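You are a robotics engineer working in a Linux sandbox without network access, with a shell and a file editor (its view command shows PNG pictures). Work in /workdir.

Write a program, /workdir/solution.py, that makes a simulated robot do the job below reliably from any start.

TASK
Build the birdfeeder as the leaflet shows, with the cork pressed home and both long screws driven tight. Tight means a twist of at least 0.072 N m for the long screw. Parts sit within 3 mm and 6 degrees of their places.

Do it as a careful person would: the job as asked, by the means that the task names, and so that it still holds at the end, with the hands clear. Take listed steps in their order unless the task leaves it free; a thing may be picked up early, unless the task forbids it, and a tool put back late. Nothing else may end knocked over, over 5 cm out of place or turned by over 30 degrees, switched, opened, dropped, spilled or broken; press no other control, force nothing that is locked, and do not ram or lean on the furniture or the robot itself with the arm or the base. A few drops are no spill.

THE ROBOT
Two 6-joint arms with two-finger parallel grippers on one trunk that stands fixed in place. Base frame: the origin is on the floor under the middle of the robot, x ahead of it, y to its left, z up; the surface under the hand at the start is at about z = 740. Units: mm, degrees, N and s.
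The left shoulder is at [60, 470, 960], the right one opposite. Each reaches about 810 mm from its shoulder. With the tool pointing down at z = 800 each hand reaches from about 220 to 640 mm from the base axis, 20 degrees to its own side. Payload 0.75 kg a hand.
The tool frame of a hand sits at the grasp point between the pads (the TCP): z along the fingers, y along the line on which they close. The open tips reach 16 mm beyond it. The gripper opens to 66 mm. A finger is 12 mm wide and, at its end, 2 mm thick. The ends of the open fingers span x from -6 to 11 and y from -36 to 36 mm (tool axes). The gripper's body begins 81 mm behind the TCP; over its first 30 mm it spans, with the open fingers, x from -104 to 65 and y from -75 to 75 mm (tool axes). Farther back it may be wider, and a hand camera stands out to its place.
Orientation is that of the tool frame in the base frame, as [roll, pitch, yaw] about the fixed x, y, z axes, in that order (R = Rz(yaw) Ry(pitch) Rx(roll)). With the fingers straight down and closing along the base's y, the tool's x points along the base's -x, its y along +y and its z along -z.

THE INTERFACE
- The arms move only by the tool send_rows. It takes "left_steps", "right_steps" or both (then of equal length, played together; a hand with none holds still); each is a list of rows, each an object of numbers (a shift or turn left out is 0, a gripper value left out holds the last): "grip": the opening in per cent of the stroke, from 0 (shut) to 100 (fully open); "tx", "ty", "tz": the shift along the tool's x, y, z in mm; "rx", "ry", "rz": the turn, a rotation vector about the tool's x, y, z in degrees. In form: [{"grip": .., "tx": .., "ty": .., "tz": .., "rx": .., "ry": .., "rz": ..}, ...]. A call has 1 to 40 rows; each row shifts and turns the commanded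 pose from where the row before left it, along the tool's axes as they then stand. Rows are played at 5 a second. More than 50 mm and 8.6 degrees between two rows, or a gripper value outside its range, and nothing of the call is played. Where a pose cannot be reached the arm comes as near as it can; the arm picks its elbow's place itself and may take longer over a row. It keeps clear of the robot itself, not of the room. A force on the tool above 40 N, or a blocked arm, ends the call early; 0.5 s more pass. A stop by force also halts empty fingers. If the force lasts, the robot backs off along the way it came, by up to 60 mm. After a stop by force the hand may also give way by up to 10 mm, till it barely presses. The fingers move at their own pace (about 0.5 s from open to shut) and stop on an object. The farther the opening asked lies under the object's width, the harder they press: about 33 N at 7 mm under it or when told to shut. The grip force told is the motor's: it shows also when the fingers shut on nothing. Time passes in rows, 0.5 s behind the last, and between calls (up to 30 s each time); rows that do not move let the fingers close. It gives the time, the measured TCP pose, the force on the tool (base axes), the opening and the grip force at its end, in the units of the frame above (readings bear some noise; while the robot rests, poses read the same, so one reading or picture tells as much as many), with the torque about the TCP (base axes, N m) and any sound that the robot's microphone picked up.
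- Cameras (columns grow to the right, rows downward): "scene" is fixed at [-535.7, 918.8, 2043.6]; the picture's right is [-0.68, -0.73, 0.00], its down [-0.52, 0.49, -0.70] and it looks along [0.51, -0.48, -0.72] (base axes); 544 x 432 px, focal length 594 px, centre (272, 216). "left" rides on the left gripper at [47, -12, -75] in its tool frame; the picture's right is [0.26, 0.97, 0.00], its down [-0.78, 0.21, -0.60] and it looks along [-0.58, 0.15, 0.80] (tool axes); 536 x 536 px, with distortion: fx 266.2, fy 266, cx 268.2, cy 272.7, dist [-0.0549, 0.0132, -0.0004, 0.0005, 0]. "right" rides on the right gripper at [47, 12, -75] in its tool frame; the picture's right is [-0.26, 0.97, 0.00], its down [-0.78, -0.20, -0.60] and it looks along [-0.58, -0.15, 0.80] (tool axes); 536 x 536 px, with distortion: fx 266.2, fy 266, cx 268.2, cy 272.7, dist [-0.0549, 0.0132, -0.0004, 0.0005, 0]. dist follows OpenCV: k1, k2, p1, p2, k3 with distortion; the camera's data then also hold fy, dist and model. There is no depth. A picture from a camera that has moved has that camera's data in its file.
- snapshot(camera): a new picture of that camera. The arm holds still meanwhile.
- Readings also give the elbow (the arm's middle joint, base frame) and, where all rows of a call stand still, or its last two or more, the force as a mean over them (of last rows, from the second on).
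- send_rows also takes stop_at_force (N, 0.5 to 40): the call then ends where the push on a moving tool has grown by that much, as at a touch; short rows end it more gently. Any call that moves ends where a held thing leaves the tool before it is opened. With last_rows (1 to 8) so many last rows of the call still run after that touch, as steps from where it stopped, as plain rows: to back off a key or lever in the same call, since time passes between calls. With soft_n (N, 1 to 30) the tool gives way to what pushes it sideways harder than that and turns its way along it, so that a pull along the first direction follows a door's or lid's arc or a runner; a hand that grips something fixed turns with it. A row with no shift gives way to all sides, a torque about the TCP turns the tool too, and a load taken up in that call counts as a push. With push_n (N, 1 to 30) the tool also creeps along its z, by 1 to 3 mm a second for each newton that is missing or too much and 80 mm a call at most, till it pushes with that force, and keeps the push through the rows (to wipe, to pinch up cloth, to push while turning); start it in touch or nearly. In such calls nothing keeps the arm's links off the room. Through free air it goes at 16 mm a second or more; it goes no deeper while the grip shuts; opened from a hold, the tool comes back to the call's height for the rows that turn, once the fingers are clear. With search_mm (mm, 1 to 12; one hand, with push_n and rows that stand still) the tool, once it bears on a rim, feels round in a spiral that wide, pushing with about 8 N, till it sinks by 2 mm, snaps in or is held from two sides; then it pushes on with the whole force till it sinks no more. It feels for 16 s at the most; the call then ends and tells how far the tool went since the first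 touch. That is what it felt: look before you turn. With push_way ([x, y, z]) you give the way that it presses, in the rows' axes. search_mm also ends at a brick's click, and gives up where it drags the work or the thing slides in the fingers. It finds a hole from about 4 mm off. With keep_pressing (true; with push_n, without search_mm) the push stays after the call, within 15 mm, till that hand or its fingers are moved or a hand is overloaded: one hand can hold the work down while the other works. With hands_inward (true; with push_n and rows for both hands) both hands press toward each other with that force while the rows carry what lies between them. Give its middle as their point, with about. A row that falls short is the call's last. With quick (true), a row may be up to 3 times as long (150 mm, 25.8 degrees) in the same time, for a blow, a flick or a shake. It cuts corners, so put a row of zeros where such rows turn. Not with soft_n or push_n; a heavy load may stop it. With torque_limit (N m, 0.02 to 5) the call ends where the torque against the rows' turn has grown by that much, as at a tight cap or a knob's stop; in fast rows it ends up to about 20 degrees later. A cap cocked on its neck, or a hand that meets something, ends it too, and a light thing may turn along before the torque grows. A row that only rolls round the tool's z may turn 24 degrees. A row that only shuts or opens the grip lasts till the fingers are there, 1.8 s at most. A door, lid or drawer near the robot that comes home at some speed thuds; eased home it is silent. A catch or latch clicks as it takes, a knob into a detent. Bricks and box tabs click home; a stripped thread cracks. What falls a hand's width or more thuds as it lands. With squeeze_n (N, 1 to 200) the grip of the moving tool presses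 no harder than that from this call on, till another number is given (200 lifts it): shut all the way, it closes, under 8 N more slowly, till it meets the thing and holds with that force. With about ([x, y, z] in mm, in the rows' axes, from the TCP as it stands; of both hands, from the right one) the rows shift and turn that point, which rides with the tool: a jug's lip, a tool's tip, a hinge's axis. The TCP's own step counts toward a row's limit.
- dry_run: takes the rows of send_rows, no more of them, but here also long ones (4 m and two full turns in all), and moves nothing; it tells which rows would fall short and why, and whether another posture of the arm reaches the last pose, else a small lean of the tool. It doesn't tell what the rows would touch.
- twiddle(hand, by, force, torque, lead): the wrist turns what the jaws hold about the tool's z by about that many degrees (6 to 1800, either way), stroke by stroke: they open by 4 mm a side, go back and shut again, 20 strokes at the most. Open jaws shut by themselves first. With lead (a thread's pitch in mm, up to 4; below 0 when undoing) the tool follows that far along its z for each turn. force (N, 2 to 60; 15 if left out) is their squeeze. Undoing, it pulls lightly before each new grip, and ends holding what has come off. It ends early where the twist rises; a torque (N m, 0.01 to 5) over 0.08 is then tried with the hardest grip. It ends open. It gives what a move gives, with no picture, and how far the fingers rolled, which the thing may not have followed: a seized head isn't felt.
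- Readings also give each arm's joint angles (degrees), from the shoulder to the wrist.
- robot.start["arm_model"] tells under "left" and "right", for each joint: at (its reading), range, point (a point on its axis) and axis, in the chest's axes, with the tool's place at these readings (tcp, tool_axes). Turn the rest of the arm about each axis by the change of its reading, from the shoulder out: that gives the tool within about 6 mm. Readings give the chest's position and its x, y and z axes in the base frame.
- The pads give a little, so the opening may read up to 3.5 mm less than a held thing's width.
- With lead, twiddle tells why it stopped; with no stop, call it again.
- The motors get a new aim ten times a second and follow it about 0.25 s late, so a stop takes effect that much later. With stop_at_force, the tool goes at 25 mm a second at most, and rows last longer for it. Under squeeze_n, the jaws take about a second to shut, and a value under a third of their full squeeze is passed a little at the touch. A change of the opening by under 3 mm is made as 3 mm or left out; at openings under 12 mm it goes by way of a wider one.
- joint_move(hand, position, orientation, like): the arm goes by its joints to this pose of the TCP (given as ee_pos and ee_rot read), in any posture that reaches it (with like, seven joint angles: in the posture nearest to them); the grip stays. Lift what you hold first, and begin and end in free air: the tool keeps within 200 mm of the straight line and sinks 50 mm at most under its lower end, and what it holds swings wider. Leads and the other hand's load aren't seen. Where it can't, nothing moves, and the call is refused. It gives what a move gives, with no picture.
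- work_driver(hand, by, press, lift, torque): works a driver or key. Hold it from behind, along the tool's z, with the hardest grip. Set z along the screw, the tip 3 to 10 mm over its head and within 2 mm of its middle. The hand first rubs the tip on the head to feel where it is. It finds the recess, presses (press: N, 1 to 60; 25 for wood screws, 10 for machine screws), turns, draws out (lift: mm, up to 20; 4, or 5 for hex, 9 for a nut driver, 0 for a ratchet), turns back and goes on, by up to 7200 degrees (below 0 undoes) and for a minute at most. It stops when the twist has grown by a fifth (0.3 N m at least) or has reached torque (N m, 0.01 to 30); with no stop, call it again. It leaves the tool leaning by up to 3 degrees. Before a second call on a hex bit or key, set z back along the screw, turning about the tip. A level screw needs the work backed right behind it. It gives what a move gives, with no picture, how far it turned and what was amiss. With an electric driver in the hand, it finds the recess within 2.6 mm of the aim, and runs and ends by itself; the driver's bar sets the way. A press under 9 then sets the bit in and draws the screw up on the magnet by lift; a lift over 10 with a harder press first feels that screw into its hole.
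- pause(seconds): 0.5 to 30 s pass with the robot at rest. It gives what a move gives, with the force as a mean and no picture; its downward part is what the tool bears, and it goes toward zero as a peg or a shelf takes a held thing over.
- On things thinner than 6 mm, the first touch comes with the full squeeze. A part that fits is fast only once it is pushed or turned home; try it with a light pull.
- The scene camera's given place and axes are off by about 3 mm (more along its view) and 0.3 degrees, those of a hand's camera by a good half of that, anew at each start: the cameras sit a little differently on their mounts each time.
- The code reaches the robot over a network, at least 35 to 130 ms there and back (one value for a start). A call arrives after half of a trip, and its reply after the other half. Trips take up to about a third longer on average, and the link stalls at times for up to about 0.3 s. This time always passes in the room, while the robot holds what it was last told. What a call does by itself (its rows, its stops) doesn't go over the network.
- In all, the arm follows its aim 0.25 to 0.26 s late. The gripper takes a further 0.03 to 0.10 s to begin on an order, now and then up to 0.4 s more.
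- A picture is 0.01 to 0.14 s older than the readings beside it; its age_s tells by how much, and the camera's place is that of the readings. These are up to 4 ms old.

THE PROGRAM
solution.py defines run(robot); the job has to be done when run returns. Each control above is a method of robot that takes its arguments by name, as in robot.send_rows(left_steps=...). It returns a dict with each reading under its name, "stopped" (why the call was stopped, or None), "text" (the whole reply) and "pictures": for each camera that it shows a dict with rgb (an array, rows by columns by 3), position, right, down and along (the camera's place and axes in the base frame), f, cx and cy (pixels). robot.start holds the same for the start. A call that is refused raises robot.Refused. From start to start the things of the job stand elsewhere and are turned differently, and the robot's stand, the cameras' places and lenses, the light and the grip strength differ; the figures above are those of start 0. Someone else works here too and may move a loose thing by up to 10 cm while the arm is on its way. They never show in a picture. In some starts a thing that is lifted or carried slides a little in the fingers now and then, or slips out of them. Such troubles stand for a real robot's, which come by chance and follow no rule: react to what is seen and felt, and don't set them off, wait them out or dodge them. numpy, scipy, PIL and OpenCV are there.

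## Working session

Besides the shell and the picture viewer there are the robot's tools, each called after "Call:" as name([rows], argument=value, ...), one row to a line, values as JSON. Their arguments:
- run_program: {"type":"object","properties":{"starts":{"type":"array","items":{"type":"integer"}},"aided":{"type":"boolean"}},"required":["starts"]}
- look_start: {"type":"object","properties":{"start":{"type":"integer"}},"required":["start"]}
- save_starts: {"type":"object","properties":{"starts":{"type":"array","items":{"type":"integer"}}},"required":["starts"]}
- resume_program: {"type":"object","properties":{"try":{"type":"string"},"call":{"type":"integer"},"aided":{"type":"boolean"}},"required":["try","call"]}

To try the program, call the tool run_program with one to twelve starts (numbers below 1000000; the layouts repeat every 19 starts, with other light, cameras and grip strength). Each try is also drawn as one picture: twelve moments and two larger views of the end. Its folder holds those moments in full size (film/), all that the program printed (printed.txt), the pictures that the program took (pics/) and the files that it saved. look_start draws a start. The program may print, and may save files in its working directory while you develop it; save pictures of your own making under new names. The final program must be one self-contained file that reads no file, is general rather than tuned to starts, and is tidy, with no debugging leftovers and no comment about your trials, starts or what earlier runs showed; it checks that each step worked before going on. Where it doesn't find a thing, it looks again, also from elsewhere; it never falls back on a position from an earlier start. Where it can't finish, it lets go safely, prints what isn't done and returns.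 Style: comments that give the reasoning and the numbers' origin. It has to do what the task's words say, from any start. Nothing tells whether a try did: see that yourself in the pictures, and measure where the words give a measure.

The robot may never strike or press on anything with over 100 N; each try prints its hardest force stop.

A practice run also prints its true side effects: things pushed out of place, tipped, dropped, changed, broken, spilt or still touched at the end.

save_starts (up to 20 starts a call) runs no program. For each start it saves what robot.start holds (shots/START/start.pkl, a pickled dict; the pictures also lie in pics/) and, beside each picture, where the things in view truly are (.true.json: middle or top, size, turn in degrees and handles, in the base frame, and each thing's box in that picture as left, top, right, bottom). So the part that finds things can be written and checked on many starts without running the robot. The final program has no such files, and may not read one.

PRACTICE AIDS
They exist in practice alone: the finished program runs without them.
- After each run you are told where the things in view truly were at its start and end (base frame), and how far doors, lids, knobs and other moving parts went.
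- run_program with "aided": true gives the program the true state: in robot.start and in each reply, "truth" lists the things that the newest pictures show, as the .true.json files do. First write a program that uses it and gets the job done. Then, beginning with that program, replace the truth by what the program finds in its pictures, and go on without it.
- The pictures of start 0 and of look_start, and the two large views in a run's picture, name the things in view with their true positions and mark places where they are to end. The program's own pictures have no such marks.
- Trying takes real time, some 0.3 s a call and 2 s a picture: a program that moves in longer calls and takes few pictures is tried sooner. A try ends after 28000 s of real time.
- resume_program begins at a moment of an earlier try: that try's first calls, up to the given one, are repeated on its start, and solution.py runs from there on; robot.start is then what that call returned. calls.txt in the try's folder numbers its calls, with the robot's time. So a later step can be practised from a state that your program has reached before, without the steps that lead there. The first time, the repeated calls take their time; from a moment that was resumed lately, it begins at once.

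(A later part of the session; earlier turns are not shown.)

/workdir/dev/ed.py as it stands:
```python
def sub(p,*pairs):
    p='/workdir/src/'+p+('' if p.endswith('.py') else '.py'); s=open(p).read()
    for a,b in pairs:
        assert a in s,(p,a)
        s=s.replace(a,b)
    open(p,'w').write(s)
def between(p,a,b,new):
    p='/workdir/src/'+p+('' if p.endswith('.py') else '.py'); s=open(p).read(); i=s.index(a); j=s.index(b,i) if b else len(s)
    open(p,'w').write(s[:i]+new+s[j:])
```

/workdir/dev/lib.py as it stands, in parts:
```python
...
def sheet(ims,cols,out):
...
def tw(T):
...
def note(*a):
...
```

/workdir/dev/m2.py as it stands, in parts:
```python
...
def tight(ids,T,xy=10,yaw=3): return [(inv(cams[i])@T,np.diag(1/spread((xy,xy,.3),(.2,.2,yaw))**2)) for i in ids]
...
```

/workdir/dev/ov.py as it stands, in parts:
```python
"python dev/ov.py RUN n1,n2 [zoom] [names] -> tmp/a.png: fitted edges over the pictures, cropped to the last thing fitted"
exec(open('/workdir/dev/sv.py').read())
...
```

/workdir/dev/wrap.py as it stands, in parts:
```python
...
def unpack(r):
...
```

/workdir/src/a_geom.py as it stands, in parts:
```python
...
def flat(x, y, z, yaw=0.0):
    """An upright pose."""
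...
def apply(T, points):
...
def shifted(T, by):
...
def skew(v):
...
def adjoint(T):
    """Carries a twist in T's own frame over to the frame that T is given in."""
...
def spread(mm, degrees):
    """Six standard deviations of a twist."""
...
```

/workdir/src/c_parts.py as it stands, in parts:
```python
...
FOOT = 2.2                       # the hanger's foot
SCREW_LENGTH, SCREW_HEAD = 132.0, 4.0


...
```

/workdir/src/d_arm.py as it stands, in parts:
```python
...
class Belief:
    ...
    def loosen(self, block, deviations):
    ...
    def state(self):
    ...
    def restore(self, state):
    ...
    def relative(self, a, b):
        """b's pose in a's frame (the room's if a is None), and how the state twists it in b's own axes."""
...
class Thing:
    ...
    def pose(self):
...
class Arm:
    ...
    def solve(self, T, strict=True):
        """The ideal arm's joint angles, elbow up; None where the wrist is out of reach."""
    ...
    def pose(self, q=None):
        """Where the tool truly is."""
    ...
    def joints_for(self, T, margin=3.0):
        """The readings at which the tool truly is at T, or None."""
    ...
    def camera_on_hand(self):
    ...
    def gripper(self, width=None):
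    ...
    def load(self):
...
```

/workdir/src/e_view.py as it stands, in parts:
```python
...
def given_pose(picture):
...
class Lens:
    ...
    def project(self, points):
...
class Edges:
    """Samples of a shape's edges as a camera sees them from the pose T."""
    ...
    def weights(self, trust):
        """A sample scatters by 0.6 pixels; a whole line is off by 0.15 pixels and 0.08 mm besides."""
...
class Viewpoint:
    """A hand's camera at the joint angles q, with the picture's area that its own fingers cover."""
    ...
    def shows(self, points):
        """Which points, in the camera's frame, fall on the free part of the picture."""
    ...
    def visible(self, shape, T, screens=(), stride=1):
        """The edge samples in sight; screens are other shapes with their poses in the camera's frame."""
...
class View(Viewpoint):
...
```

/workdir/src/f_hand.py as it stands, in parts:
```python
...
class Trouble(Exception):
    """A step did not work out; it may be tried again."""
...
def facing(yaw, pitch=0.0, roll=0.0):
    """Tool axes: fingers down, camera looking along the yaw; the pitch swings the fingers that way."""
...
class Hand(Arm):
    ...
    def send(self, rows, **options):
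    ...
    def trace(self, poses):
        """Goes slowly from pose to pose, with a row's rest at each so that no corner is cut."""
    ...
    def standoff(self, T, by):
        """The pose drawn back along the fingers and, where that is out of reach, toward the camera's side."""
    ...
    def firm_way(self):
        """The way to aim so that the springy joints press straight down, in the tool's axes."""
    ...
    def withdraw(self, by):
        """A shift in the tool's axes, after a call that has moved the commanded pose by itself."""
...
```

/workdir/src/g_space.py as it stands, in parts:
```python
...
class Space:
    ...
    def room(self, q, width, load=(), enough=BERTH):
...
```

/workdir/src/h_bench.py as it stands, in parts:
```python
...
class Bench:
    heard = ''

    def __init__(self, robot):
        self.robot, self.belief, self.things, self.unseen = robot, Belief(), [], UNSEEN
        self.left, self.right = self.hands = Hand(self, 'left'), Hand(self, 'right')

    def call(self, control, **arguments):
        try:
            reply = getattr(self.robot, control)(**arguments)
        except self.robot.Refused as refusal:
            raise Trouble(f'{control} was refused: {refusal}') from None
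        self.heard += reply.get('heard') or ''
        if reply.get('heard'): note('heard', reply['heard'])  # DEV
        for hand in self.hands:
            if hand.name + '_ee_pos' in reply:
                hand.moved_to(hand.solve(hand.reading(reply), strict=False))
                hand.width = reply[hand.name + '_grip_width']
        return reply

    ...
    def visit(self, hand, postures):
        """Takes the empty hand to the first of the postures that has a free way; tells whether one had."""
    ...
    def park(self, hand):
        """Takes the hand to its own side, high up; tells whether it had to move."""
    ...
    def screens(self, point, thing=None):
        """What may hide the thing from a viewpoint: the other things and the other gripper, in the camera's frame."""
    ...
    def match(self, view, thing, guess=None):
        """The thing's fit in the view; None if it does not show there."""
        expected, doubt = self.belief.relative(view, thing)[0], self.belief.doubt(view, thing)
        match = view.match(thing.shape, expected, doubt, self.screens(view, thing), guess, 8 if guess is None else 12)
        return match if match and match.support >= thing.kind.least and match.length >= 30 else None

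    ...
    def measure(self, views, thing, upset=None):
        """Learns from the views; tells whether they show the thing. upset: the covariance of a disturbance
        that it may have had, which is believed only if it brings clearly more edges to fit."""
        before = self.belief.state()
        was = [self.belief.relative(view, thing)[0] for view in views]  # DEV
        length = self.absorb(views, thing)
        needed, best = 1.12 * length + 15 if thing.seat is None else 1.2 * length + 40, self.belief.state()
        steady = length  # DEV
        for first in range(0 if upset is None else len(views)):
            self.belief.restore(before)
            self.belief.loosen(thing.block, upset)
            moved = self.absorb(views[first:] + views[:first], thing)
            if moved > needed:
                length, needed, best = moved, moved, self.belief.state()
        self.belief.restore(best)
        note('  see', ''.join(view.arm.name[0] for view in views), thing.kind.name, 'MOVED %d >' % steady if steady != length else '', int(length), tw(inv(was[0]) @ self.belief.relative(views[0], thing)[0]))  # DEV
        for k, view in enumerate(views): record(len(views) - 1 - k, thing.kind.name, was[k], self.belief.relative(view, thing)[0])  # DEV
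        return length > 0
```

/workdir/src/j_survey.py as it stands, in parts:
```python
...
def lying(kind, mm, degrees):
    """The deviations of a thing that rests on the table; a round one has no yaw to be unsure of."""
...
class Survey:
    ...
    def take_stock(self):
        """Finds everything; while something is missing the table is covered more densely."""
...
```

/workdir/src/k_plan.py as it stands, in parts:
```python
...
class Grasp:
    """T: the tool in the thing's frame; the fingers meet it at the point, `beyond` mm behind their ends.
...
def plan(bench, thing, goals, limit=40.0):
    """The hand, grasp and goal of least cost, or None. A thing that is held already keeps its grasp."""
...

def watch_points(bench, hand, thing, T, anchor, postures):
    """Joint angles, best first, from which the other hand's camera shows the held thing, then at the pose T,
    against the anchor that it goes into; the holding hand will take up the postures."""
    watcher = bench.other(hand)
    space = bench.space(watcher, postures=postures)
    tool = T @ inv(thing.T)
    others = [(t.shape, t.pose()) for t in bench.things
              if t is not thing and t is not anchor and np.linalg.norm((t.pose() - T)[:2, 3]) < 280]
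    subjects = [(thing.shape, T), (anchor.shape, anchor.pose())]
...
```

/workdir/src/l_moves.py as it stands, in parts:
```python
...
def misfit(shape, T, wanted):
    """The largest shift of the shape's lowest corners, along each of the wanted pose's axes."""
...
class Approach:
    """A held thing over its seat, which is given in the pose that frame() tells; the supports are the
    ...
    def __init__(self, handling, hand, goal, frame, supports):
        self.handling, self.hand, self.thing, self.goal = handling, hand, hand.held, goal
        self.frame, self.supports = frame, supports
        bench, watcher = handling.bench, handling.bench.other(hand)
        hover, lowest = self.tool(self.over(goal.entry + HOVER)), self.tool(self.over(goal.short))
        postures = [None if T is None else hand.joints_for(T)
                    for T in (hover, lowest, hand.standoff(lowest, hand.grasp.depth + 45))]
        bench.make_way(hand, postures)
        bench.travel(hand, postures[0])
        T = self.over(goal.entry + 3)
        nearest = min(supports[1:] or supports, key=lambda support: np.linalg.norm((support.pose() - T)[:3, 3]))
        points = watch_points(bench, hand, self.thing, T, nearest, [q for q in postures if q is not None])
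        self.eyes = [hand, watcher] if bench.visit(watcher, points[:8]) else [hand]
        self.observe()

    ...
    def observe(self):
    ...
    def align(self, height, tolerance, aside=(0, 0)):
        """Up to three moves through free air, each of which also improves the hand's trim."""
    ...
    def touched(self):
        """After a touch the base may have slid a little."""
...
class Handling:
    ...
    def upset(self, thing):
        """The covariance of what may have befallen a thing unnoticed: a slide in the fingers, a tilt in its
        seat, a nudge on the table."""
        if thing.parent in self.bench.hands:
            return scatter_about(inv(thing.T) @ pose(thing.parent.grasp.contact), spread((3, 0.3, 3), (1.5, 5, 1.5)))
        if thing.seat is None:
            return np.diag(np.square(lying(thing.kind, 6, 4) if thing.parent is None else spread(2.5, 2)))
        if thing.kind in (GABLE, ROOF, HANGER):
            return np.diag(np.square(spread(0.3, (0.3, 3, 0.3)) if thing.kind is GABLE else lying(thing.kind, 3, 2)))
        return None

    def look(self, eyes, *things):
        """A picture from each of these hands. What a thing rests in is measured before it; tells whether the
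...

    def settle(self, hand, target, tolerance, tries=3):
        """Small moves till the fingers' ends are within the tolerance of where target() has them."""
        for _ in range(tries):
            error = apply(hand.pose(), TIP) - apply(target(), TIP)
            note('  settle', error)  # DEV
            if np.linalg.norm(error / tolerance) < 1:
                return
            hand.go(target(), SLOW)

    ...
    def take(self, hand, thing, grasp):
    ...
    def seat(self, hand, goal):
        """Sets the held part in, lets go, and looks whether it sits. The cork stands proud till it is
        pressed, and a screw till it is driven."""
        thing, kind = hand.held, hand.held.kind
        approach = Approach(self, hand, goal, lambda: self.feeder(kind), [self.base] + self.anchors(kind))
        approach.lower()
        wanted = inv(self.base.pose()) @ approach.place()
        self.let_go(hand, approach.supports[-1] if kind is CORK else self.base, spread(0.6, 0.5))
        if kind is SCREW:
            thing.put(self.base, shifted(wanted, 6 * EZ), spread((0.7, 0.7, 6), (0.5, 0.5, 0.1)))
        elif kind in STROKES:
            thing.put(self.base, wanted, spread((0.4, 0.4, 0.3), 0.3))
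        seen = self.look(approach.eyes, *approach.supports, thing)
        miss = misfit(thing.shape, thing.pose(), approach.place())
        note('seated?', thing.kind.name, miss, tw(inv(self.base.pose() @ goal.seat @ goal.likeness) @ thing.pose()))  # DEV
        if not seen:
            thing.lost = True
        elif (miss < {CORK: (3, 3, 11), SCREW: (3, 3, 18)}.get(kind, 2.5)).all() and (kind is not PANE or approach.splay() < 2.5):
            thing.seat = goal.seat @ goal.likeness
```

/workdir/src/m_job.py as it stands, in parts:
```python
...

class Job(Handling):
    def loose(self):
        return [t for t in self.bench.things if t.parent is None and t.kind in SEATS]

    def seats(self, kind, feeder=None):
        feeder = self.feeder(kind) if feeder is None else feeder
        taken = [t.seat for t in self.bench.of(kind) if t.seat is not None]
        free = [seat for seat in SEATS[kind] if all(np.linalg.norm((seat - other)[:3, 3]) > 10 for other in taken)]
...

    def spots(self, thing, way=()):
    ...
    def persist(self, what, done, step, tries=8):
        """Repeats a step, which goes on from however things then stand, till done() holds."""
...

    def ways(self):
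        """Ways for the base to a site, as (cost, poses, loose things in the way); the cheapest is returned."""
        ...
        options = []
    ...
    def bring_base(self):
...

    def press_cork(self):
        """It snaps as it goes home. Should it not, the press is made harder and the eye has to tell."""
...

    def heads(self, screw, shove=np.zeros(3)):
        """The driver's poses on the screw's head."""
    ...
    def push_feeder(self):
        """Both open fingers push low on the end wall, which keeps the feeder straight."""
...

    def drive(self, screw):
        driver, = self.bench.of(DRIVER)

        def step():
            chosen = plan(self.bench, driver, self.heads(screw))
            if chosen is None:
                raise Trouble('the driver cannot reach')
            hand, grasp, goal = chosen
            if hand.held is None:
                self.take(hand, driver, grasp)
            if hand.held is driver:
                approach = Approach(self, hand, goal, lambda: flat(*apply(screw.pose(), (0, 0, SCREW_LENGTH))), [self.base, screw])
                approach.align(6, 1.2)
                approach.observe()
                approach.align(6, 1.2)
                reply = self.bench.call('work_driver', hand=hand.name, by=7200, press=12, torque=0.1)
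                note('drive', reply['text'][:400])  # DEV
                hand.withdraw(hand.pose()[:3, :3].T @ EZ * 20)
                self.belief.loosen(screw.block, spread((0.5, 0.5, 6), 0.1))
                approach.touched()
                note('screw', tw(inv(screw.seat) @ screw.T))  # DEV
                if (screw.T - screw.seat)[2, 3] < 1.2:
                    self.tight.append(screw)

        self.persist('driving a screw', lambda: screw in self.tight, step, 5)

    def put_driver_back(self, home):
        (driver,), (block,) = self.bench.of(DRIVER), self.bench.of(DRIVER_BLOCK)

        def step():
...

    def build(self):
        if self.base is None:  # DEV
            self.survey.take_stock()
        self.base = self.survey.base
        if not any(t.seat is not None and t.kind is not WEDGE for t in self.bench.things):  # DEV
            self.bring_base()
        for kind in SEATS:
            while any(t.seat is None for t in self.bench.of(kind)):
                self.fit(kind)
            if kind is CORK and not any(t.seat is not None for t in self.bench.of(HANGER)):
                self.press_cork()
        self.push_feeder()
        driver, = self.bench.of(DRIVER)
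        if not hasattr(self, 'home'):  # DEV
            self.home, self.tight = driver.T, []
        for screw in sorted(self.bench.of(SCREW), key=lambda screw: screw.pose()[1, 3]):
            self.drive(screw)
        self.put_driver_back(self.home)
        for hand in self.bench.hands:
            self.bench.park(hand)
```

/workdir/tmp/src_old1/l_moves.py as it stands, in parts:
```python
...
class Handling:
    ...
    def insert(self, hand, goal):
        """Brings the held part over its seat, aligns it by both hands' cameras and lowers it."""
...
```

```bash
cd /workdir && python - <<'E'
exec(open('dev/ed.py').read())
between('k_plan','def watch_points',None,'''def watch_points(bench, watcher, thing, T, anchor, postures=None):
    """(The doubt in mm that it leaves, joint angles), best first, for each place from which a hand's camera
    shows a thing at the pose T against the anchor that it goes into. If the other hand holds the thing,
    that one will take up the postures, and its own picture counts too."""
    hand = bench.other(watcher)
    space = bench.space(watcher, postures=postures)
    tool = T @ inv(thing.T) if postures else hand.pose()
    others = [(t.shape, t.pose()) for t in bench.things
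              if t is not thing and t is not anchor and np.linalg.norm((t.pose() - T)[:2, 3]) < 280]
    subjects = [(thing.shape, T), (anchor.shape, anchor.pose())]
    corners = apply(T, thing.shape.corners)
    foot = corners[corners[:, 2] < corners[:, 2].min() + 7]
    moves = np.vstack([np.c_[np.eye(3), -skew(point)] * [[1], [1], [0.5]] for point in foot]) / math.sqrt(len(foot))

    def information(point, gripper):
        back, doubt = inv(point.pose()), 0
        for (shape, at), other in zip(subjects, subjects[::-1]):
            rows = point.visible(shape, back @ at, [(s, back @ To) for s, To in others + gripper + [other]], stride=3)
            weight = np.diag(spread(5, 5) ** -2.0)
            if len(rows) > 3:
                edges = Edges(point.lens, rows, back @ at, 3 * shape.step)
                weight = weight + edges.J.T @ (edges.weights(0.4)[:, None] * edges.J)
            doubt = doubt + adjoint(at) @ np.linalg.inv(weight) @ adjoint(at).T
        return np.linalg.inv(doubt)

    own = information(Viewpoint(hand, postures[0], hand.width), []) if postures else 0
    point, camera = Viewpoint(watcher, watcher.q, OPENING), watcher.camera_on_hand()
    # The picture is freest some 12 degrees above its middle.
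    sight = camera[:3, :3] @ (0, -math.sin(12 * DEG), math.cos(12 * DEG))
    candidates = [watcher.q] + [
        watcher.joints_for(pose(foot.mean(0) + 10 * EZ, facing(yaw, pitch)) @ pose(-distance * sight - camera[:3, 3]), margin=8)
        for yaw, pitch, distance in itertools.product(range(0, 360, 30), (15, 33, 50), (180, 250, 320))]
    rated = []
    for point.q in candidates:
        if point.q is not None and point.q[4] > 15 and space.room(point.q, OPENING, enough=30) >= 30:
            doubt = moves @ np.linalg.inv(own + information(point, [(hand.gripper(), tool)])) @ moves.T
            effort = 1 + np.abs(point.q - watcher.q).max() / 1000 + 0.15 * (point.q is not watcher.q)
            rated.append(((math.sqrt(np.trace(doubt)) + 0.15) * effort, point.q))
    note('watch', watcher.name, len(rated), np.sort([r[0] for r in rated])[:3])  # DEV
    return sorted(rated, key=lambda rating: rating[0])
''')
sub('l_moves',
('''        points = watch_points(bench, hand, self.thing, T, nearest, [q for q in postures if q is not None])
        self.eyes = [hand, watcher] if bench.visit(watcher, points[:8]) else [hand]
''','''        points = watch_points(bench, watcher, self.thing, T, nearest, [q for q in postures if q is not None])
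        self.eyes = [hand, watcher] if bench.visit(watcher, [q for _, q in points[:8]]) else [hand]
'''),
('''    def settle(self, hand, target''','''    def review(self, thing, anchor, *others):
        """Looks at a thing from where each empty hand sees it best against the anchor."""
        eyes = [hand for hand in self.bench.hands if hand.held is None and self.bench.visit(
            hand, [q for _, q in watch_points(self.bench, hand, thing, thing.pose(), anchor)[:8]])]
        return bool(eyes) and self.look(eyes, anchor, *others, thing)

    def settle(self, hand, target'''))
sub('h_bench',
('''        needed, best = 1.12 * length + 15 if thing.seat is None else 1.2 * length + 40, self.belief.state()
''','''        needed = max(1.12 * length + 15 if thing.seat is None else 1.2 * length + 40, 20 + thing.shape.radius / 2)
        best = self.belief.state()
'''),
("""        self.heard += reply.get('heard') or ''
""",""),
("""    heard = ''

""",""))
between('m_job','    def press_cork','    def heads','''    def press(self, hand, force):
        """Presses straight down; tells whether something snapped. The robot's own pressing ends at 30 N. For
        more, the hand is sent 60 mm down, which the force stop cuts short at some 50 N."""
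        way = hand.firm_way()
        if force <= 30:
            reply = hand.send([{}] * 12, push_n=force, push_way=way.tolist())
        else:
            reply = hand.send([dict(zip(('tx', 'ty', 'tz'), (force / 8 * way).tolist()))] * 8)
        note('press', force, reply['stopped'], reply[hand.name + '_force'])  # DEV
        hand.withdraw(-35 * way)
        return 'snap' in (reply.get('heard') or '')

    def press_cork(self):
        """The cork snaps as it goes home, and the loose roof may slide under the push."""
        (cork,), (roof,) = self.bench.of(CORK), self.bench.of(ROOF)
        touches = [Grasp((0, 0, 26 + 5 * abs(math.sin(pitch * DEG))), yaw, pitch, 0, 14, 14, 12, cost=(pitch / 12) ** 2)
                   for yaw in range(0, 360, 30) for pitch in range(-30, 31, 10)]
        forces = iter((30, 50, 60, 70, 70, 70))

        def step():
            self.fit_all(ROOF)
            hand, touch = self.touch(cork, touches) or (None, None)
            if hand:
                force = next(forces)
                snapped = self.press(hand, force)
                hand.go(hand.standoff(hand.pose(), 30), width=OPENING)
                self.belief.loosen(roof.block, lying(ROOF, 2, 1))
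                self.belief.loosen(cork.block, spread((0.5, 0.5, 2), (2, 2, 0.1)))
                self.review(roof, self.base, cork)
                # Home, the cap's underside lies on the ridge; vision then has it within a millimetre.
                proud = (cork.T - inv(roof.seat) @ cork.seat)[2, 3]
                note('pressed', snapped, proud, tw(inv(roof.seat) @ roof.T))  # DEV
                if snapped or force > 50 and proud < 1:
                    self.fast.append(cork)
                if misfit(roof.shape, roof.T, roof.seat).max() > 1.8:
                    roof.seat = None

        self.persist('pressing the cork', lambda: cork in self.fast, step, 5)
        self.fit_all(ROOF)

''')
sub('m_job',
('''    def ways(self):''','''    def fit_all(self, kind):
        while any(thing.seat is None for thing in self.bench.of(kind)):
            self.fit(kind)

    def ways(self):'''),
('self.tight.append(screw)','self.fast.append(screw)'),('screw in self.tight','screw in self.fast'),
('''class Job(Handling):
''','''class Job(Handling):
    def __init__(self, robot):
        super().__init__(robot)
        self.fast = []   # the cork once it is home, and the screws once they are tight

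'''))
between('m_job','    def build(self)',None,'''    def build(self):
        self.fast = getattr(self, 'fast', [])  # DEV
        if self.base is None:  # DEV
            self.survey.take_stock()
        self.base = self.survey.base
        if not any(t.seat is not None and t.kind is not WEDGE for t in self.bench.things):  # DEV
            self.bring_base()
        for kind in SEATS:
            self.fit_all(kind)
            if kind is CORK:
                self.press_cork()
        self.push_feeder()
        driver, = self.bench.of(DRIVER)
        if not hasattr(self, 'home'):  # DEV
            self.home = driver.T
        for screw in sorted(self.bench.of(SCREW), key=lambda screw: screw.pose()[1, 3]):
            self.drive(screw)
        self.put_driver_back(self.home)
        for hand in self.bench.hands:
            self.bench.park(hand)
''')
E
echo '{"resume":"018_start20/ck322.pk"}' > tmp/cfg.json; ls runs/018_start20/*.pk; cat dev/pt.sh; bash dev/pt.sh 0 1 2>&1 | tail -12 | cut -c1-200
```

```text
runs/018_start20/ck203.pk
runs/018_start20/ck234.pk
runs/018_start20/ck262.pk
runs/018_start20/ck295.pk
runs/018_start20/ck322.pk
runs/018_start20/ck334.pk
runs/018_start20/ck343.pk
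runs/018_start20/ck355.pk
runs/018_start20/fits.pk
runs/018_start20/log.pk
cd /workdir; python dev/plantest.py ${1:-0,2,4,6,8,10,12,14,16,18} > tmp/pt_a.txt 2>&1 & cd /workdir; python dev/plantest.py ${2:-1,3,5,7,9,11,13,15,17} > tmp/pt_b.txt 2>&1; wait; cat tmp/pt_a.txt tmp/pt_b.txt
0 ok set() calls 465 pics 172 sim 1060 cpu 17 wedr3 corl2 perl6 perl8 gabl0 gabl1 panl0 panl0 roor1 corl2 hanr4 scrr3 scrr4 drir2 drir1 ["5.23 [338. 30.] ['wedge', 'cork']"]
1 ok set() calls 437 pics 167 sim 935 cpu 12 wedl7 perl5 perl8 gabl0 gabl1 panl0 panl0 roor1 corr5 hanr3 scrr3 scrr4 drir2 drir1 ["1.00 [338. 30.] ['wedge']"]
```

Call:
resume_program(try="018_start20", call=322, aided=true)

```text
start 20: the program ran to its end; ended at 1083 s after 133 calls; force stops 0; side effects: none; picture: runs/019_start20/film.png
truly, at the start (base frame, mm): feeder base middle [467.0, 62.0, 754.0], turned 90.0 degrees; seed wedge middle [246.0, 108.0, 756.0], turned -82.0 degrees; feeder gable middle [495.0, 433.0, 790.0], turned -121.0 degrees; clear pane middle [460.0, 265.0, 782.0], turned -90.0 degrees; feeder perch middle [261.0, 302.0, 746.0], turned -89.0 degrees; feeder gable middle [364.0, 489.0, 790.0], turned -107.0 degrees; clear pane middle [520.0, 265.0, 782.0], turned -90.0 degrees; feeder perch middle [390.0, 337.0, 746.0], turned -88.0 degrees; green feeder roof middle [312.0, -206.0, 761.0], turned -90.0 degrees; feeder hanger middle [444.0, -233.0, 771.0], turned -96.0 degrees; filler cork middle [489.0, -102.0, 752.0], turned 147.0 degrees; long screw middle [530.0, -160.0, 812.0], turned -90.0 degrees; long screw middle [530.0, -210.0, 812.0], turned -90.0 degrees; electric cross screwdriver middle [529.0, -333.0, 899.0], turned -90.0 degrees; cross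 screwdriver middle [530.0, -416.0, 841.0], turned -90.0 degrees; leaflet middle [749.0, 279.0, 873.0], turned -100.0 degrees
truly, at the end (base frame, mm): feeder base middle [339.0, 38.0, 754.0], turned 90.0 degrees; seed wedge middle [339.0, 38.0, 772.0], turned -90.0 degrees; feeder gable middle [338.0, 113.0, 806.0], turned -90.0 degrees; feeder perch middle [245.0, 37.0, 756.0], turned 90.0 degrees; feeder gable middle [340.0, -37.0, 806.0], turned 90.0 degrees; clear pane middle [303.0, 38.0, 812.0], turned -89.0 degrees; feeder perch middle [433.0, 38.0, 756.0], turned 90.0 degrees; green feeder roof middle [340.0, 38.0, 853.0], turned -89.0 degrees; feeder hanger middle [340.0, 38.0, 905.0], turned -89.0 degrees; filler cork middle [340.0, 38.0, 874.0], turned -153.0 degrees; long screw middle [340.0, -37.0, 822.0], turned -1.0 degrees; long screw middle [530.0, -210.0, 812.0], turned -90.0 degrees; electric cross screwdriver middle [529.0, -333.0, 899.0], turned -90.0 degrees
truly, parts that move: way bar (green end pushed in: it drives in; red: o slides from -5 (shut) to 5 (open) mm: 5 at the start, 5 to 5 on the way, 5 at the end; electric cross screwdriver shaft turns from 0 (shut) to 360 (open) degrees: 0 at the start, 0 to 0 on the way, 0 at the end
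the screw: it is out of reach
the screw: it is out of reach
the screw: it is out of reach
the screw: it is out of reach
the screw: it is out of reach
the screw: it is out of reach
the screw: it is out of reach
ess.py", line 38, in run
    try: (main or (lambda j: j.run() if hasattr(j,'run') else j.build()))(job)
         ~~~~~~~~~~~~~~~~~~~~~~~~~~~~~~~~~~~~~~~~~~~~~~~~~~~~~~~~~~~~~~~~^^^^^
  File "/workdir/dev/harness.py", line 38, in <lambda>
    try: (main or (lambda j: j.run() if hasattr(j,'run') else j.build()))(job)
                                                              ~~~~~~~^^
  File "/workdir/src/m_job.py", line 332, in build
    self.fit_all(kind)
    ~~~~~~~~~~~~^^^^^^
  File "/workdir/src/m_job.py", line 99, in fit_all
    self.fit(kind)
    ~~~~~~~~^^^^^^
  File "/workdir/src/m_job.py", line 95, in fit
    self.persist(f'the {kind.name}', lambda: thing.seat is not None, step)
    ~~~~~~~~~~~~^^^^^^^^^^^^^^^^^^^^^^^^^^^^^^^^^^^^^^^^^^^^^^^^^^^^^^^^^^
  File "/workdir/src/m_job.py", line 71, in persist
    raise Trouble(f'gave up on {what}')
sol.Trouble: gave up on the screw

calls 455 sim 1083 real 322 cpu 37
```

```bash
cd /workdir && grep -v '  see\|settle' runs/019_start20/notes.txt | cut -c1-150
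```

```text
322  790 ===== pressing the cork
322  790 touch left 1.57 [0. 0. 0.]
329  812 heard snap
329  812 press 30 None [4.9, -7.2, 34.5]
332  816 watch left 32 [0.99 1.06 1.09]
333  825 watch right 20 [0.94 0.97 1. ]
336  831 pressed True 1.03 [ 0.58 5.19 0.13 0.01 -0.04 0.06]
336  831 ===== the roof
336  831 plan roof left cost 1.14 grasp [ -0.  -0. -180.] goal [339.6 35. 832. ] 90.32 0
343  851 grip roof 43.50 [0.97 0.08 0.87 0.01 0.19 0.05]
346  856 watch right 9 [5.74 8.32 8.6 ]
349  865   off [-0.4 1.3 27.8 0.1 0.2 -0.2] sd [0.32 0.19 0.17 0.09 0.08 0.07]
350  870   go 5 [ 2.84 0.47 -1.32 0.14 -0.49 0.06]
352  870   off [ 1.72 1.28 3.59 0.22 -0.47 0.1 ] sd [0.27 0.16 0.16 0.07 0.06 0.06]
353  873   go 4 [ 0.49 -0.42 2.53 0.14 -0.08 0.05]
354  875   go 4 [-0.89 -1.26 1.77 -0.26 0.19 0.28]
355  877   go 4 [ 1.09 0.13 -2.08 0.14 -0.28 -0.11]
356  879   go -2 [-0.13 -0.88 2.29 -0.07 0.  0.01]
358  879   off [-1.2  0.02 0.53 -0.09 0.05 0.02] sd [0.27 0.18 0.15 0.06 0.05 0.08]
364  886 seated? roof [1.03 0.07 0.69] [-0.97 -0.  0.46 -0.06 -0.1 -0.03]
364  886 ===== the hanger
364  886 plan hanger right cost 3.53 grasp [ 0. -12.  0.] goal [339.8 34.5 874. ] 90.29 0
374  907 grip hanger 5.50 [-1.41 -1.13 -1.4  0.31 -0.32 -0.26]
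378  924 watch left 13 [0.91 0.91 0.99]
381  933   off [ 3.8 -0.9 23.3 -0.9 0. -0.2] sd [0.2 0.27 0.14 0.25 0.11 0.17]
382  937   go 5 [ 1.62 -2.75 4.41 -0.4 -0.51 -0.33]
384  937   off [ 1.08 -3.59 9.1 -0.44 -0.65 -0.38] sd [0.16 0.21 0.12 0.17 0.08 0.13]
385  940   go 4 [-1.33 1.04 -2.64 0.23 0.25 -0.1 ]
386  942   go 4 [-1.06 -0.17 0.2 -0.07 0.18 -0.07]
387  945   go -2 [ 2.36 -1.29 3.04 -0.22 -0.52 -0.26]
388  947   go 4 [-0.47 -0.09 2.63 -0.2 -0.21 0.01]
389  949   go 4 [-0.16 -0.08 0.23 -0.2 -0.22 -0.07]
390  951   go -2 [ 0.54 -0.87 3.12 -0.2 -0.21 -0.06]
392  951   off [-1.16 -1.48 0.96 -0.3  0.51 -0.17] sd [0.18 0.25 0.14 0.23 0.11 0.17]
393  954   go 4 [ 1.84 0.15 -0.25 -0.25 -0.25 -0.22]
394  956   go 4 [ 0.61 -2.05 -0.16 -0.24 -0.25 -0.23]
395  958   go 4 [ 0.42 0.47 0.02 -0.03 -0.06 0.01]
396  961   go -2 [ 1.23 0.28 2.83 -0.05 -0.36 -0.06]
398  961   off [-0.4 -0.32 0.65 -0.01 0.2 -0.03] sd [0.18 0.25 0.13 0.22 0.11 0.17]
404  968 seated? hanger [0.8 0.61 0.59] [-1.24 -0.22 0.47 -0.05 0.06 0.29]
404  968 ===== the screw
404  968 plan screw right cost 2.76 grasp [ 31.3 -31.3 86. ] goal [340.8 -40.6 755.8] -179.59 30
410  984 grip screw 3.40 [ 0.01 -0.36 -1.8 -0.11 0.11 0.21]
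414 1000 watch left 15 [0.85 0.85 0.94]
416 1000   off [ -0.7 -2.4 144.  -2.4  0.2 -0.4] sd [0.18 0.41 0.41 0.32 0.13 1.76]
417 1005   go 123.40 [-1.25 -1.09 0.22 -0.27 -0.04 -0.41]
418 1007   go 123.40 [-0.68 0.39 -0.3  0.06 0.06 0.05]
420 1007   off [ -1.4  1.7 122.  -0.  -0.  0.1] sd [0.15 0.32 0.3 0.24 0.11 1.76]
421 1011   go 123.40 [-0.43 -1.06 1.17 -0.21 0.03 -0.26]
422 1013   go 113.40 [ 0.51 -0.4 -0.74 -0.11 -0.  -0.1 ]
423 1016   go 103.40 [ 0.79 0.84 -1.68 0.03 -0.24 -0.31]
425 1016   off [ 0.3  5. 100.9  2.1 -0.3 -0.3] sd [0.24 0.57 0.4 0.45 0.2 2.31]
426 1021   go 103.40 [-0.71 -0.11 0.68 -0.04 0.19 -0.31]
427 1024   go 93.40 [-1.27 -3.45 8.48 -0.83 0.19 -0.2 ]
428 1026   go 103.40 [ 0.22 -0.93 1.85 -0.35 -0.  -0.1 ]
429 1029   go 93.40 [ 0.35 1.96 -2.37 0.35 0.05 0.01]
430 1032   go 70.69 [-0.87 -0.78 0.06 -0.06 0.13 -0.24]
431 1034   go 50.34 [-0.3  0.27 -1.03 -0.19 -0.12 -0.33]
432 1037   go 30.00 [ 0.84 -0.8 -0.3  0.01 -0.04 0.01]
438 1044 seated? screw [0. 0. 6.] [-0. 0. 6. -0. -0. 0.]
438 1044 ===== the screw
455 1083 find screw 0.05 0.19 [ 589.3 -345.8 740. ] -0.00
455 1083 TROUBLE the screw it is out of reach
455 1083 ===== the screw
455 1083 TROUBLE the screw it is out of reach
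455 1083 ===== the screw
455 1083 TROUBLE the screw it is out of reach
455 1083 ===== the screw
455 1083 TROUBLE the screw it is out of reach
455 1083 ===== the screw
455 1083 TROUBLE the screw it is out of reach
455 1083 ===== the screw
455 1083 TROUBLE the screw it is out of reach
455 1083 ===== the screw
455 1083 TROUBLE the screw it is out of reach
```

View /workdir/runs/019_start20/film.png

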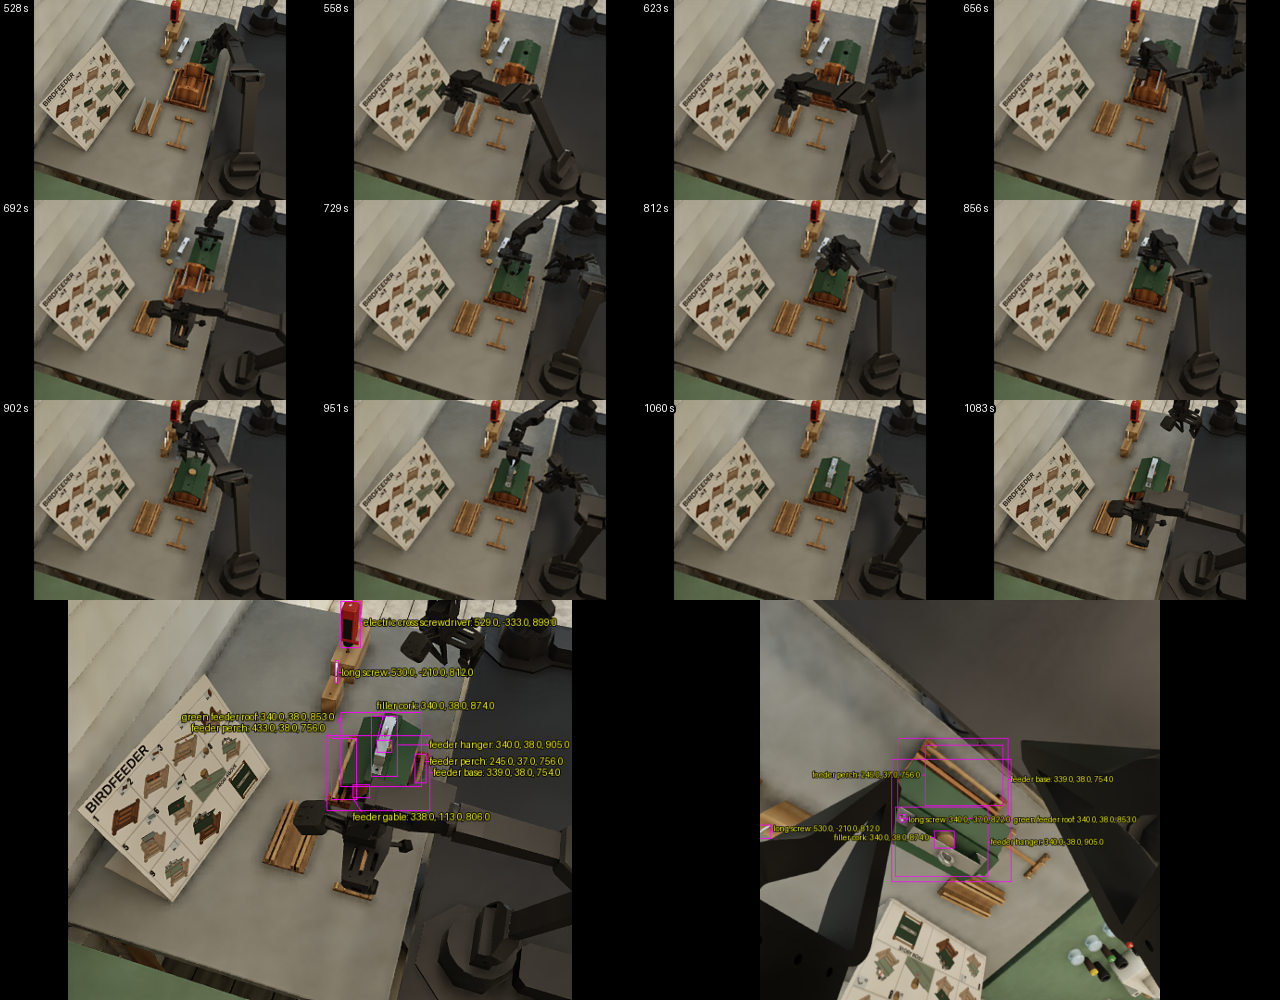

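```bash
cd /workdir && grep ' 43[5-8] \|^43[3-8]' runs/019_start20/notes.txt | cut -c1-140; cat dev/sv.py dev/sol.py | head -40; cat > dev/ck.py <<'E'
"load a checkpoint offline: job, L, first = open_ck('019',438); view(n) gives the picture of call n as a View"
import sys; sys.path.insert(0,'/workdir/dev')
import sol, harness, wrap as W
from sol import *
def open_ck(run,n):
    global L,first,job
    run=glob.glob('/workdir/runs/'+run+'*')[0]; L=W.load(run)
    first=int(open(run+'/notes.txt').readline().split()[0]) if L[0][2]['t']>0 else 0
    job=harness.restore(f'{run}/ck{n}.pk',None); return job,L,first
def view(n):
    (nm,p),=W.unpack(L[n-first][2])['pictures'].items(); h=getattr(job.bench,nm)
    w=next(l[2][nm+'_grip_width'] for l in L[n-first::-1] if nm+'_grip_width' in l[2])
    return View(h,p,h.solve(given_pose(p)@inv(h.mount),strict=False),w)
def crop(v,things,centre,r=40,size=480,draw=True):
    c=v.lens.project(apply(inv(v.pose()),[centre]))[0]; sc=size/(2*r)
    M=np.array([[-sc,0,size/2+sc*c[0]],[0,-sc,size/2+sc*c[1]]])
    im=cv2.warpAffine(np.clip(v.image,0,255).astype(np.uint8)[:,:,::-1],M,(size,size),flags=cv2.INTER_CUBIC)
    for i,t in enumerate(things if draw else []):
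        T=inv(v.pose())@t.pose(); rows=v.visible(t.shape,T,job.bench.screens(v,t)[:-1])
        for u,w in v.lens.project(apply(T,rows[:,:3]))@M[:,:2].T+M[:,2]:
            cv2.circle(im,(int(round(u)),int(round(w))),2,[(0,255,255),(255,255,0),(0,0,255),(255,0,255)][i%4],-1)
    return im
E
cat > tmp/t1.py <<'E'
import sys; sys.path.insert(0,'/workdir/dev')
import ck; from ck import *
job,L,first=open_ck('019',438); b=job.bench
s=[t for t in b.of(SCREW) if t.lost][0]; s.lost=False
s.put(job.base,shifted(s.T,-6*EZ),spread((.7,.7,1),(.5,.5,.1)))
ims=[]
for n in (437,438):
    v=view(n); c=apply(s.pose(),(0,0,126))
    m=v.match(s.shape,b.belief.relative(v,s)[0],b.belief.doubt(v,s),b.screens(v,s))
    print(n,v.arm.name,np.linalg.norm(v.pose()[:3,3]-c),m and (m.support,m.length,tw(inv(b.belief.relative(v,s)[0])@m.T)))
    ims+=[crop(v,[],c,30,360),crop(v,[s]+b.of(HANGER),c,30,360)]
sheet(ims,4,'tmp/a.png')
E
python tmp/t1.py
```

```text
438 1044   see rl base  1039 [ 0.09 -0.15 0.23 -0.01 -0.01 0.01]
438 1044   see rl roof MOVED 560 > 1229 [ 0.72 -0.29 -0.21 -0.04 0.02 0.34]
438 1044   see rl hanger  655 [ 0.06 -0.38 0.03 0.04 0.02 0. ]
438 1044   see rl screw  0 [0. 0. 0. 0. 0. 0.]
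438 1044 seated? screw [0. 0. 6.] [-0. 0. 6. -0. -0. 0.]
438 1044 ===== the screw
exec(open('/workdir/dev/lib.py').read())
sys.path.insert(0,'/workdir/dev')
from wrap import *
LAY=pickle.load(open('/workdir/tmp/lay.pkl','rb'))
NAMES={'feeder base':BASE,'seed wedge':WEDGE,'feeder gable':GABLE,'clear pane':PANE,'feeder perch':PERCH,'green feeder roof':ROOF,'feeder hanger':HANGER,'filler cork':CORK,'long screw':SCREW,'electric cross screwdriver':DRIVER,'cross screwdriver':HAND_DRIVER}
def truths(tr):
    out=[]
    for t in tr:
        k=NAMES.get(t['name'])
        if k is None: continue
        z={PERCH:t['centre'][2],DRIVER:758,HAND_DRIVER:740}.get(k,t['foot_top_z'][0])
        out.append((k,flat(*t['centre'][:2],z,t['yaw'])))
    P=np.mean([T[:3,3] for k,T in out if k is PANE],0); sx,sy=round((P[0]-490)/50)*50,round((P[1]-265)/50)*50
    out+=[(PANE_RACK,flat(490+sx,265+sy,740,-90)),(PERCH_RACK,flat(320+sx,290+sy,740,-90)),(SCREW_BLOCK,flat(530+sx,-185+sy,740,-90)),(DRIVER_BLOCK,flat(530+sx,-374.3+sy,740,-90))]
    return out
def layout(run): return int(run.rstrip('/').split('start')[-1])%19
def views_of(run,n=None):
    r=Replay(run); b=Bench(r); V=[]
    for l in r.L:
        if l[0]=='snapshot':
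            (nm,p),=unpack(l[2])['pictures'].items(); h=getattr(b,nm)
            V.append((h,p,h.solve(given_pose(p)@inv(h.mount),strict=False)))
    return b,V[:n]
exec(open('/workdir/dev/lib.py').read())
437 right 169.89775176856037 (np.float64(0.41680431797786954), np.float64(32.1620947872032), array([-0.04,  0.23, -0.76, -0.28, -0.03,  0.  ]))
438 left 288.5515470117373 (np.float64(0.36270181858350503), np.float64(12.932475682311997), array([ 0.1 ,  0.2 ,  0.31, -0.22,  0.12,  0.  ]))
```

View /workdir/tmp/a.png

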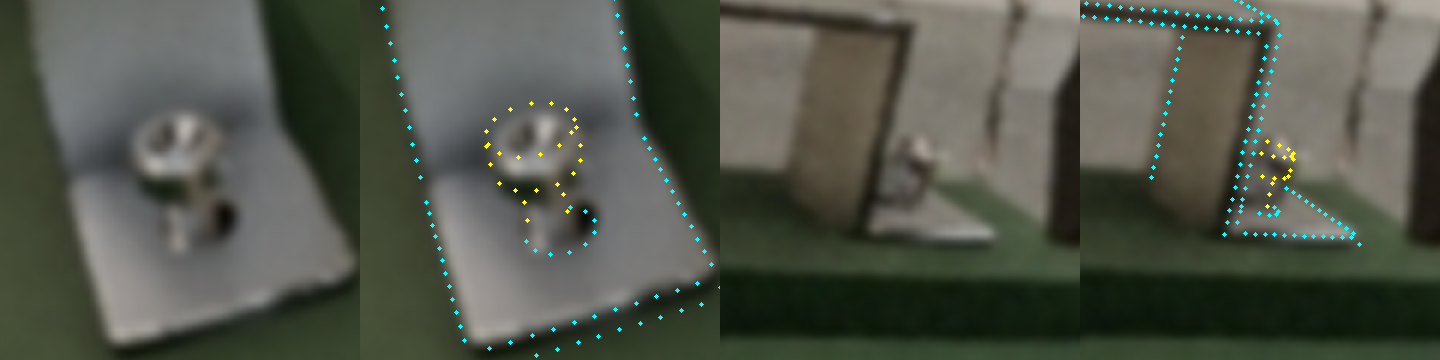

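```bash
cd /workdir && python - <<'E'
exec(open('dev/ed.py').read())
sub('c_parts',('SCREW_LENGTH, SCREW_HEAD = 132.0, 4.0','''SCREW_LENGTH, SCREW_HEAD = 132.0, 4.0
THREAD = FLOOR + SCREW_LENGTH - SCREW_HEAD - RIDGE - FOOT   # a screw stands on the floor and is driven this far'''))
sub('h_bench',('match.length >= 30','match.length >= 20'))
sub('k_plan',
('''    corners = apply(T, thing.shape.corners)
    foot = corners[corners[:, 2] < corners[:, 2].min() + 7]
''','''    # What counts is the end that goes in, but of a screw in its hole only the head shows.
    corners = apply(T, thing.shape.corners)
    heights = corners[:, 2] * (-1 if thing.kind is SCREW and not postures else 1)
    foot = corners[heights < heights.min() + 7]
'''),
('(180, 250, 320))]','(130, 180, 250, 320))]'))
sub('l_moves',
('''            thing.put(self.base, shifted(wanted, 6 * EZ), spread((0.7, 0.7, 6), (0.5, 0.5, 0.1)))
''','''            thing.put(self.base, wanted, spread((0.3, 0.3, 1), (0.4, 0.4, 0.1)))
'''),
('''        seen = self.look(approach.eyes, *approach.supports, thing)
''','''        seen = self.look(approach.eyes, *approach.supports, thing) or self.review(thing, approach.supports[-1], *approach.supports)
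'''),
('''        if thing.seat is None:
            return np.diag(np.square(lying''','''        if thing.kind is SCREW and thing.parent is self.base:
            return np.diag(np.square(spread((0.3, 0.3, 6), (0.4, 0.4, 0.1))))
        if thing.seat is None:
            return np.diag(np.square(lying'''))
sub('h_bench',('''        needed = max(1.12 * length + 15 if thing.seat is None else 1.2 * length + 40, 20 + thing.shape.radius / 2)
''','''        # The larger a thing, the more of its edges may fit somewhere by chance.
        chance = 2 * math.sqrt(thing.shape.half[:2].prod()) / 3
        needed = max(1.12 * length + 15 if thing.seat is None else 1.2 * length + 15 + chance, 20 + chance)
'''))
between('m_job','    def drive(self','    def put_driver_back','''    def drive(self, screw):
        (driver,), (roof,), (hanger,) = (self.bench.of(kind) for kind in (DRIVER, ROOF, HANGER))

        def head():
            return flat(*apply(screw.pose(), (0, 0, SCREW_LENGTH)))

        def step():
            chosen = plan(self.bench, driver, self.heads(screw))
            if chosen is None:
                raise Trouble('the driver cannot reach')
            hand, grasp, goal = chosen
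            if hand.held is None:
                self.take(hand, driver, grasp)
            if hand.held is driver:
                approach = Approach(self, hand, goal, head, [self.base, roof, hanger, screw])
                approach.align(7, 1.2)
                approach.observe()
                approach.align(7, 1.2)
                reply = self.bench.call('work_driver', hand=hand.name, by=7200, press=12, torque=0.1)
                note('drive', reply['stopped'], reply['text'][:600])  # DEV
                hand.withdraw(hand.pose()[:3, :3].T @ EZ * 25)
                approach.touched()
                note('screw', tw(inv(screw.seat) @ screw.T))  # DEV
                if (screw.T - screw.seat)[2, 3] < 1.5 - THREAD:
                    self.fast.append(screw)

        self.persist('driving a screw', lambda: screw in self.fast, step, 3)

''')
sub('m_job',('''            if kind is CORK:
                self.press_cork()''','''            if kind is CORK:
                self.press_cork()'''),
("""        self.fast = getattr(self, 'fast', [])  # DEV
""","""        self.fast = getattr(self, 'fast', [])  # DEV
        for t in self.bench.of(SCREW):  # DEV
            if t.lost and t.parent is self.base: t.lost, t.seat = False, shifted(t.T, -6 * EZ); t.put(self.base, t.seat, spread((0.3, 0.3, 1), (0.4, 0.4, 0.1)))  # DEV
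"""))
E
python - <<'E'
import sys; sys.path.insert(0,'/workdir/dev')
from sol import *
for k in SEATS: print(k.name, 2*math.sqrt(k.shape.half[:2].prod())/3)
print(2*math.sqrt(BASE.shape.half[:2].prod())/3)
E
echo '{"resume":"019_start20/ck438.pk"}' > tmp/cfg.json; ls -la runs/019_start20/ck*
```

```text
wedge 22.90075204975689
perch 16.32666530556684
gable 14.142135623730951
pane 6.899275324264136
roof 60.14796569941313
cork 11.106666666666667
hanger 21.573646474859604
screw 2.94
72.4277417691438
-rw-r--r-- 1 agent agent 6896680 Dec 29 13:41 runs/019_start20/ck322.pk
-rw-r--r-- 1 agent agent 6896561 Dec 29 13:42 runs/019_start20/ck336.pk
-rw-r--r-- 1 agent agent 6896720 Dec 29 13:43 runs/019_start20/ck364.pk
-rw-r--r-- 1 agent agent 6896887 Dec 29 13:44 runs/019_start20/ck404.pk
-rw-r--r-- 1 agent agent 6896877 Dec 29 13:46 runs/019_start20/ck438.pk
-rw-r--r-- 1 agent agent 6829907 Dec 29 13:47 runs/019_start20/ck455.pk
```

Call:
resume_program(try="019_start20", call=438, aided=true)

```text
start 20: the program ran to its end; ended at 1834 s after 344 calls; force stops 0; side effects: none; picture: runs/020_start20/film.png
truly, at the start (base frame, mm): feeder base middle [467.0, 62.0, 754.0], turned 90.0 degrees; seed wedge middle [246.0, 108.0, 756.0], turned -82.0 degrees; feeder gable middle [495.0, 433.0, 790.0], turned -121.0 degrees; clear pane middle [460.0, 265.0, 782.0], turned -90.0 degrees; feeder perch middle [261.0, 302.0, 746.0], turned -89.0 degrees; feeder gable middle [364.0, 489.0, 790.0], turned -107.0 degrees; clear pane middle [520.0, 265.0, 782.0], turned -90.0 degrees; feeder perch middle [390.0, 337.0, 746.0], turned -88.0 degrees; green feeder roof middle [312.0, -206.0, 761.0], turned -90.0 degrees; feeder hanger middle [444.0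, -233.0, 771.0], turned -96.0 degrees; filler cork middle [489.0, -102.0, 752.0], turned 147.0 degrees; long screw middle [530.0, -160.0, 812.0], turned -90.0 degrees; long screw middle [530.0, -210.0, 812.0], turned -90.0 degrees; electric cross screwdriver middle [529.0, -333.0, 899.0], turned -90.0 degrees; cross screwdriver middle [530.0, -416.0, 841.0], turned -90.0 degrees; leaflet middle [749.0, 279.0, 873.0], turned -100.0 degrees
truly, at the end (base frame, mm): feeder base middle [339.0, 38.0, 754.0], turned 90.0 degrees; feeder gable middle [339.0, 113.0, 806.0], turned -90.0 degrees; feeder perch middle [245.0, 37.0, 756.0], turned 90.0 degrees; feeder gable middle [340.0, -38.0, 806.0], turned 91.0 degrees; feeder perch middle [433.0, 38.0, 756.0], turned 90.0 degrees; green feeder roof middle [339.0, 38.0, 853.0], turned -89.0 degrees; feeder hanger middle [340.0, 37.0, 905.0], turned -90.0 degrees; filler cork middle [339.0, 38.0, 874.0], turned -153.0 degrees; long screw middle [340.0, -37.0, 820.0], turned 0.0 degrees; long screw middle [339.0, 113.0, 820.0], turned 35.0 degrees; cross screwdriver middle [530.0, -416.0, 841.0], turned -90.0 degrees; electric cross screwdriver middle [529.0, -333.0, 899.0], turned -90.0 degrees; way bar (green end pushed in: it drives in; red: o middle [524.0, -333.0, 848.0], slid to 5.0 (shut -5.0, open 5.0); electric cross screwdriver shaft middle [530.0, -333.0, 795.0], turned to 0.0 degrees (shut 0.0, open 360.0)
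truly, parts that move: way bar (green end pushed in: it drives in; red: o slides from -5 (shut) to 5 (open) mm: 5 at the start, 5 to 5 on the way, 5 at the end; electric cross screwdriver shaft turns from 0 (shut) to 360 (open) degrees: 0 at the start, 0 to 0 on the way, 0 at the end
the screw: the screw is lost
the screw: the screw is lost
the screw: the screw is lost
the screw: the screw is lost
the screw: the screw is lost
ess.py", line 38, in run
    try: (main or (lambda j: j.run() if hasattr(j,'run') else j.build()))(job)
         ~~~~~~~~~~~~~~~~~~~~~~~~~~~~~~~~~~~~~~~~~~~~~~~~~~~~~~~~~~~~~~~~^^^^^
  File "/workdir/dev/harness.py", line 38, in <lambda>
    try: (main or (lambda j: j.run() if hasattr(j,'run') else j.build()))(job)
                                                              ~~~~~~~^^
  File "/workdir/src/m_job.py", line 336, in build
    self.fit_all(kind)
    ~~~~~~~~~~~~^^^^^^
  File "/workdir/src/m_job.py", line 99, in fit_all
    self.fit(kind)
    ~~~~~~~~^^^^^^
  File "/workdir/src/m_job.py", line 95, in fit
    self.persist(f'the {kind.name}', lambda: thing.seat is not None, step)
    ~~~~~~~~~~~~^^^^^^^^^^^^^^^^^^^^^^^^^^^^^^^^^^^^^^^^^^^^^^^^^^^^^^^^^^
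  File "/workdir/src/m_job.py", line 71, in persist
    raise Trouble(f'gave up on {what}')
sol.Trouble: gave up on the screw

calls 782 sim 1834 real 619 cpu 71
```

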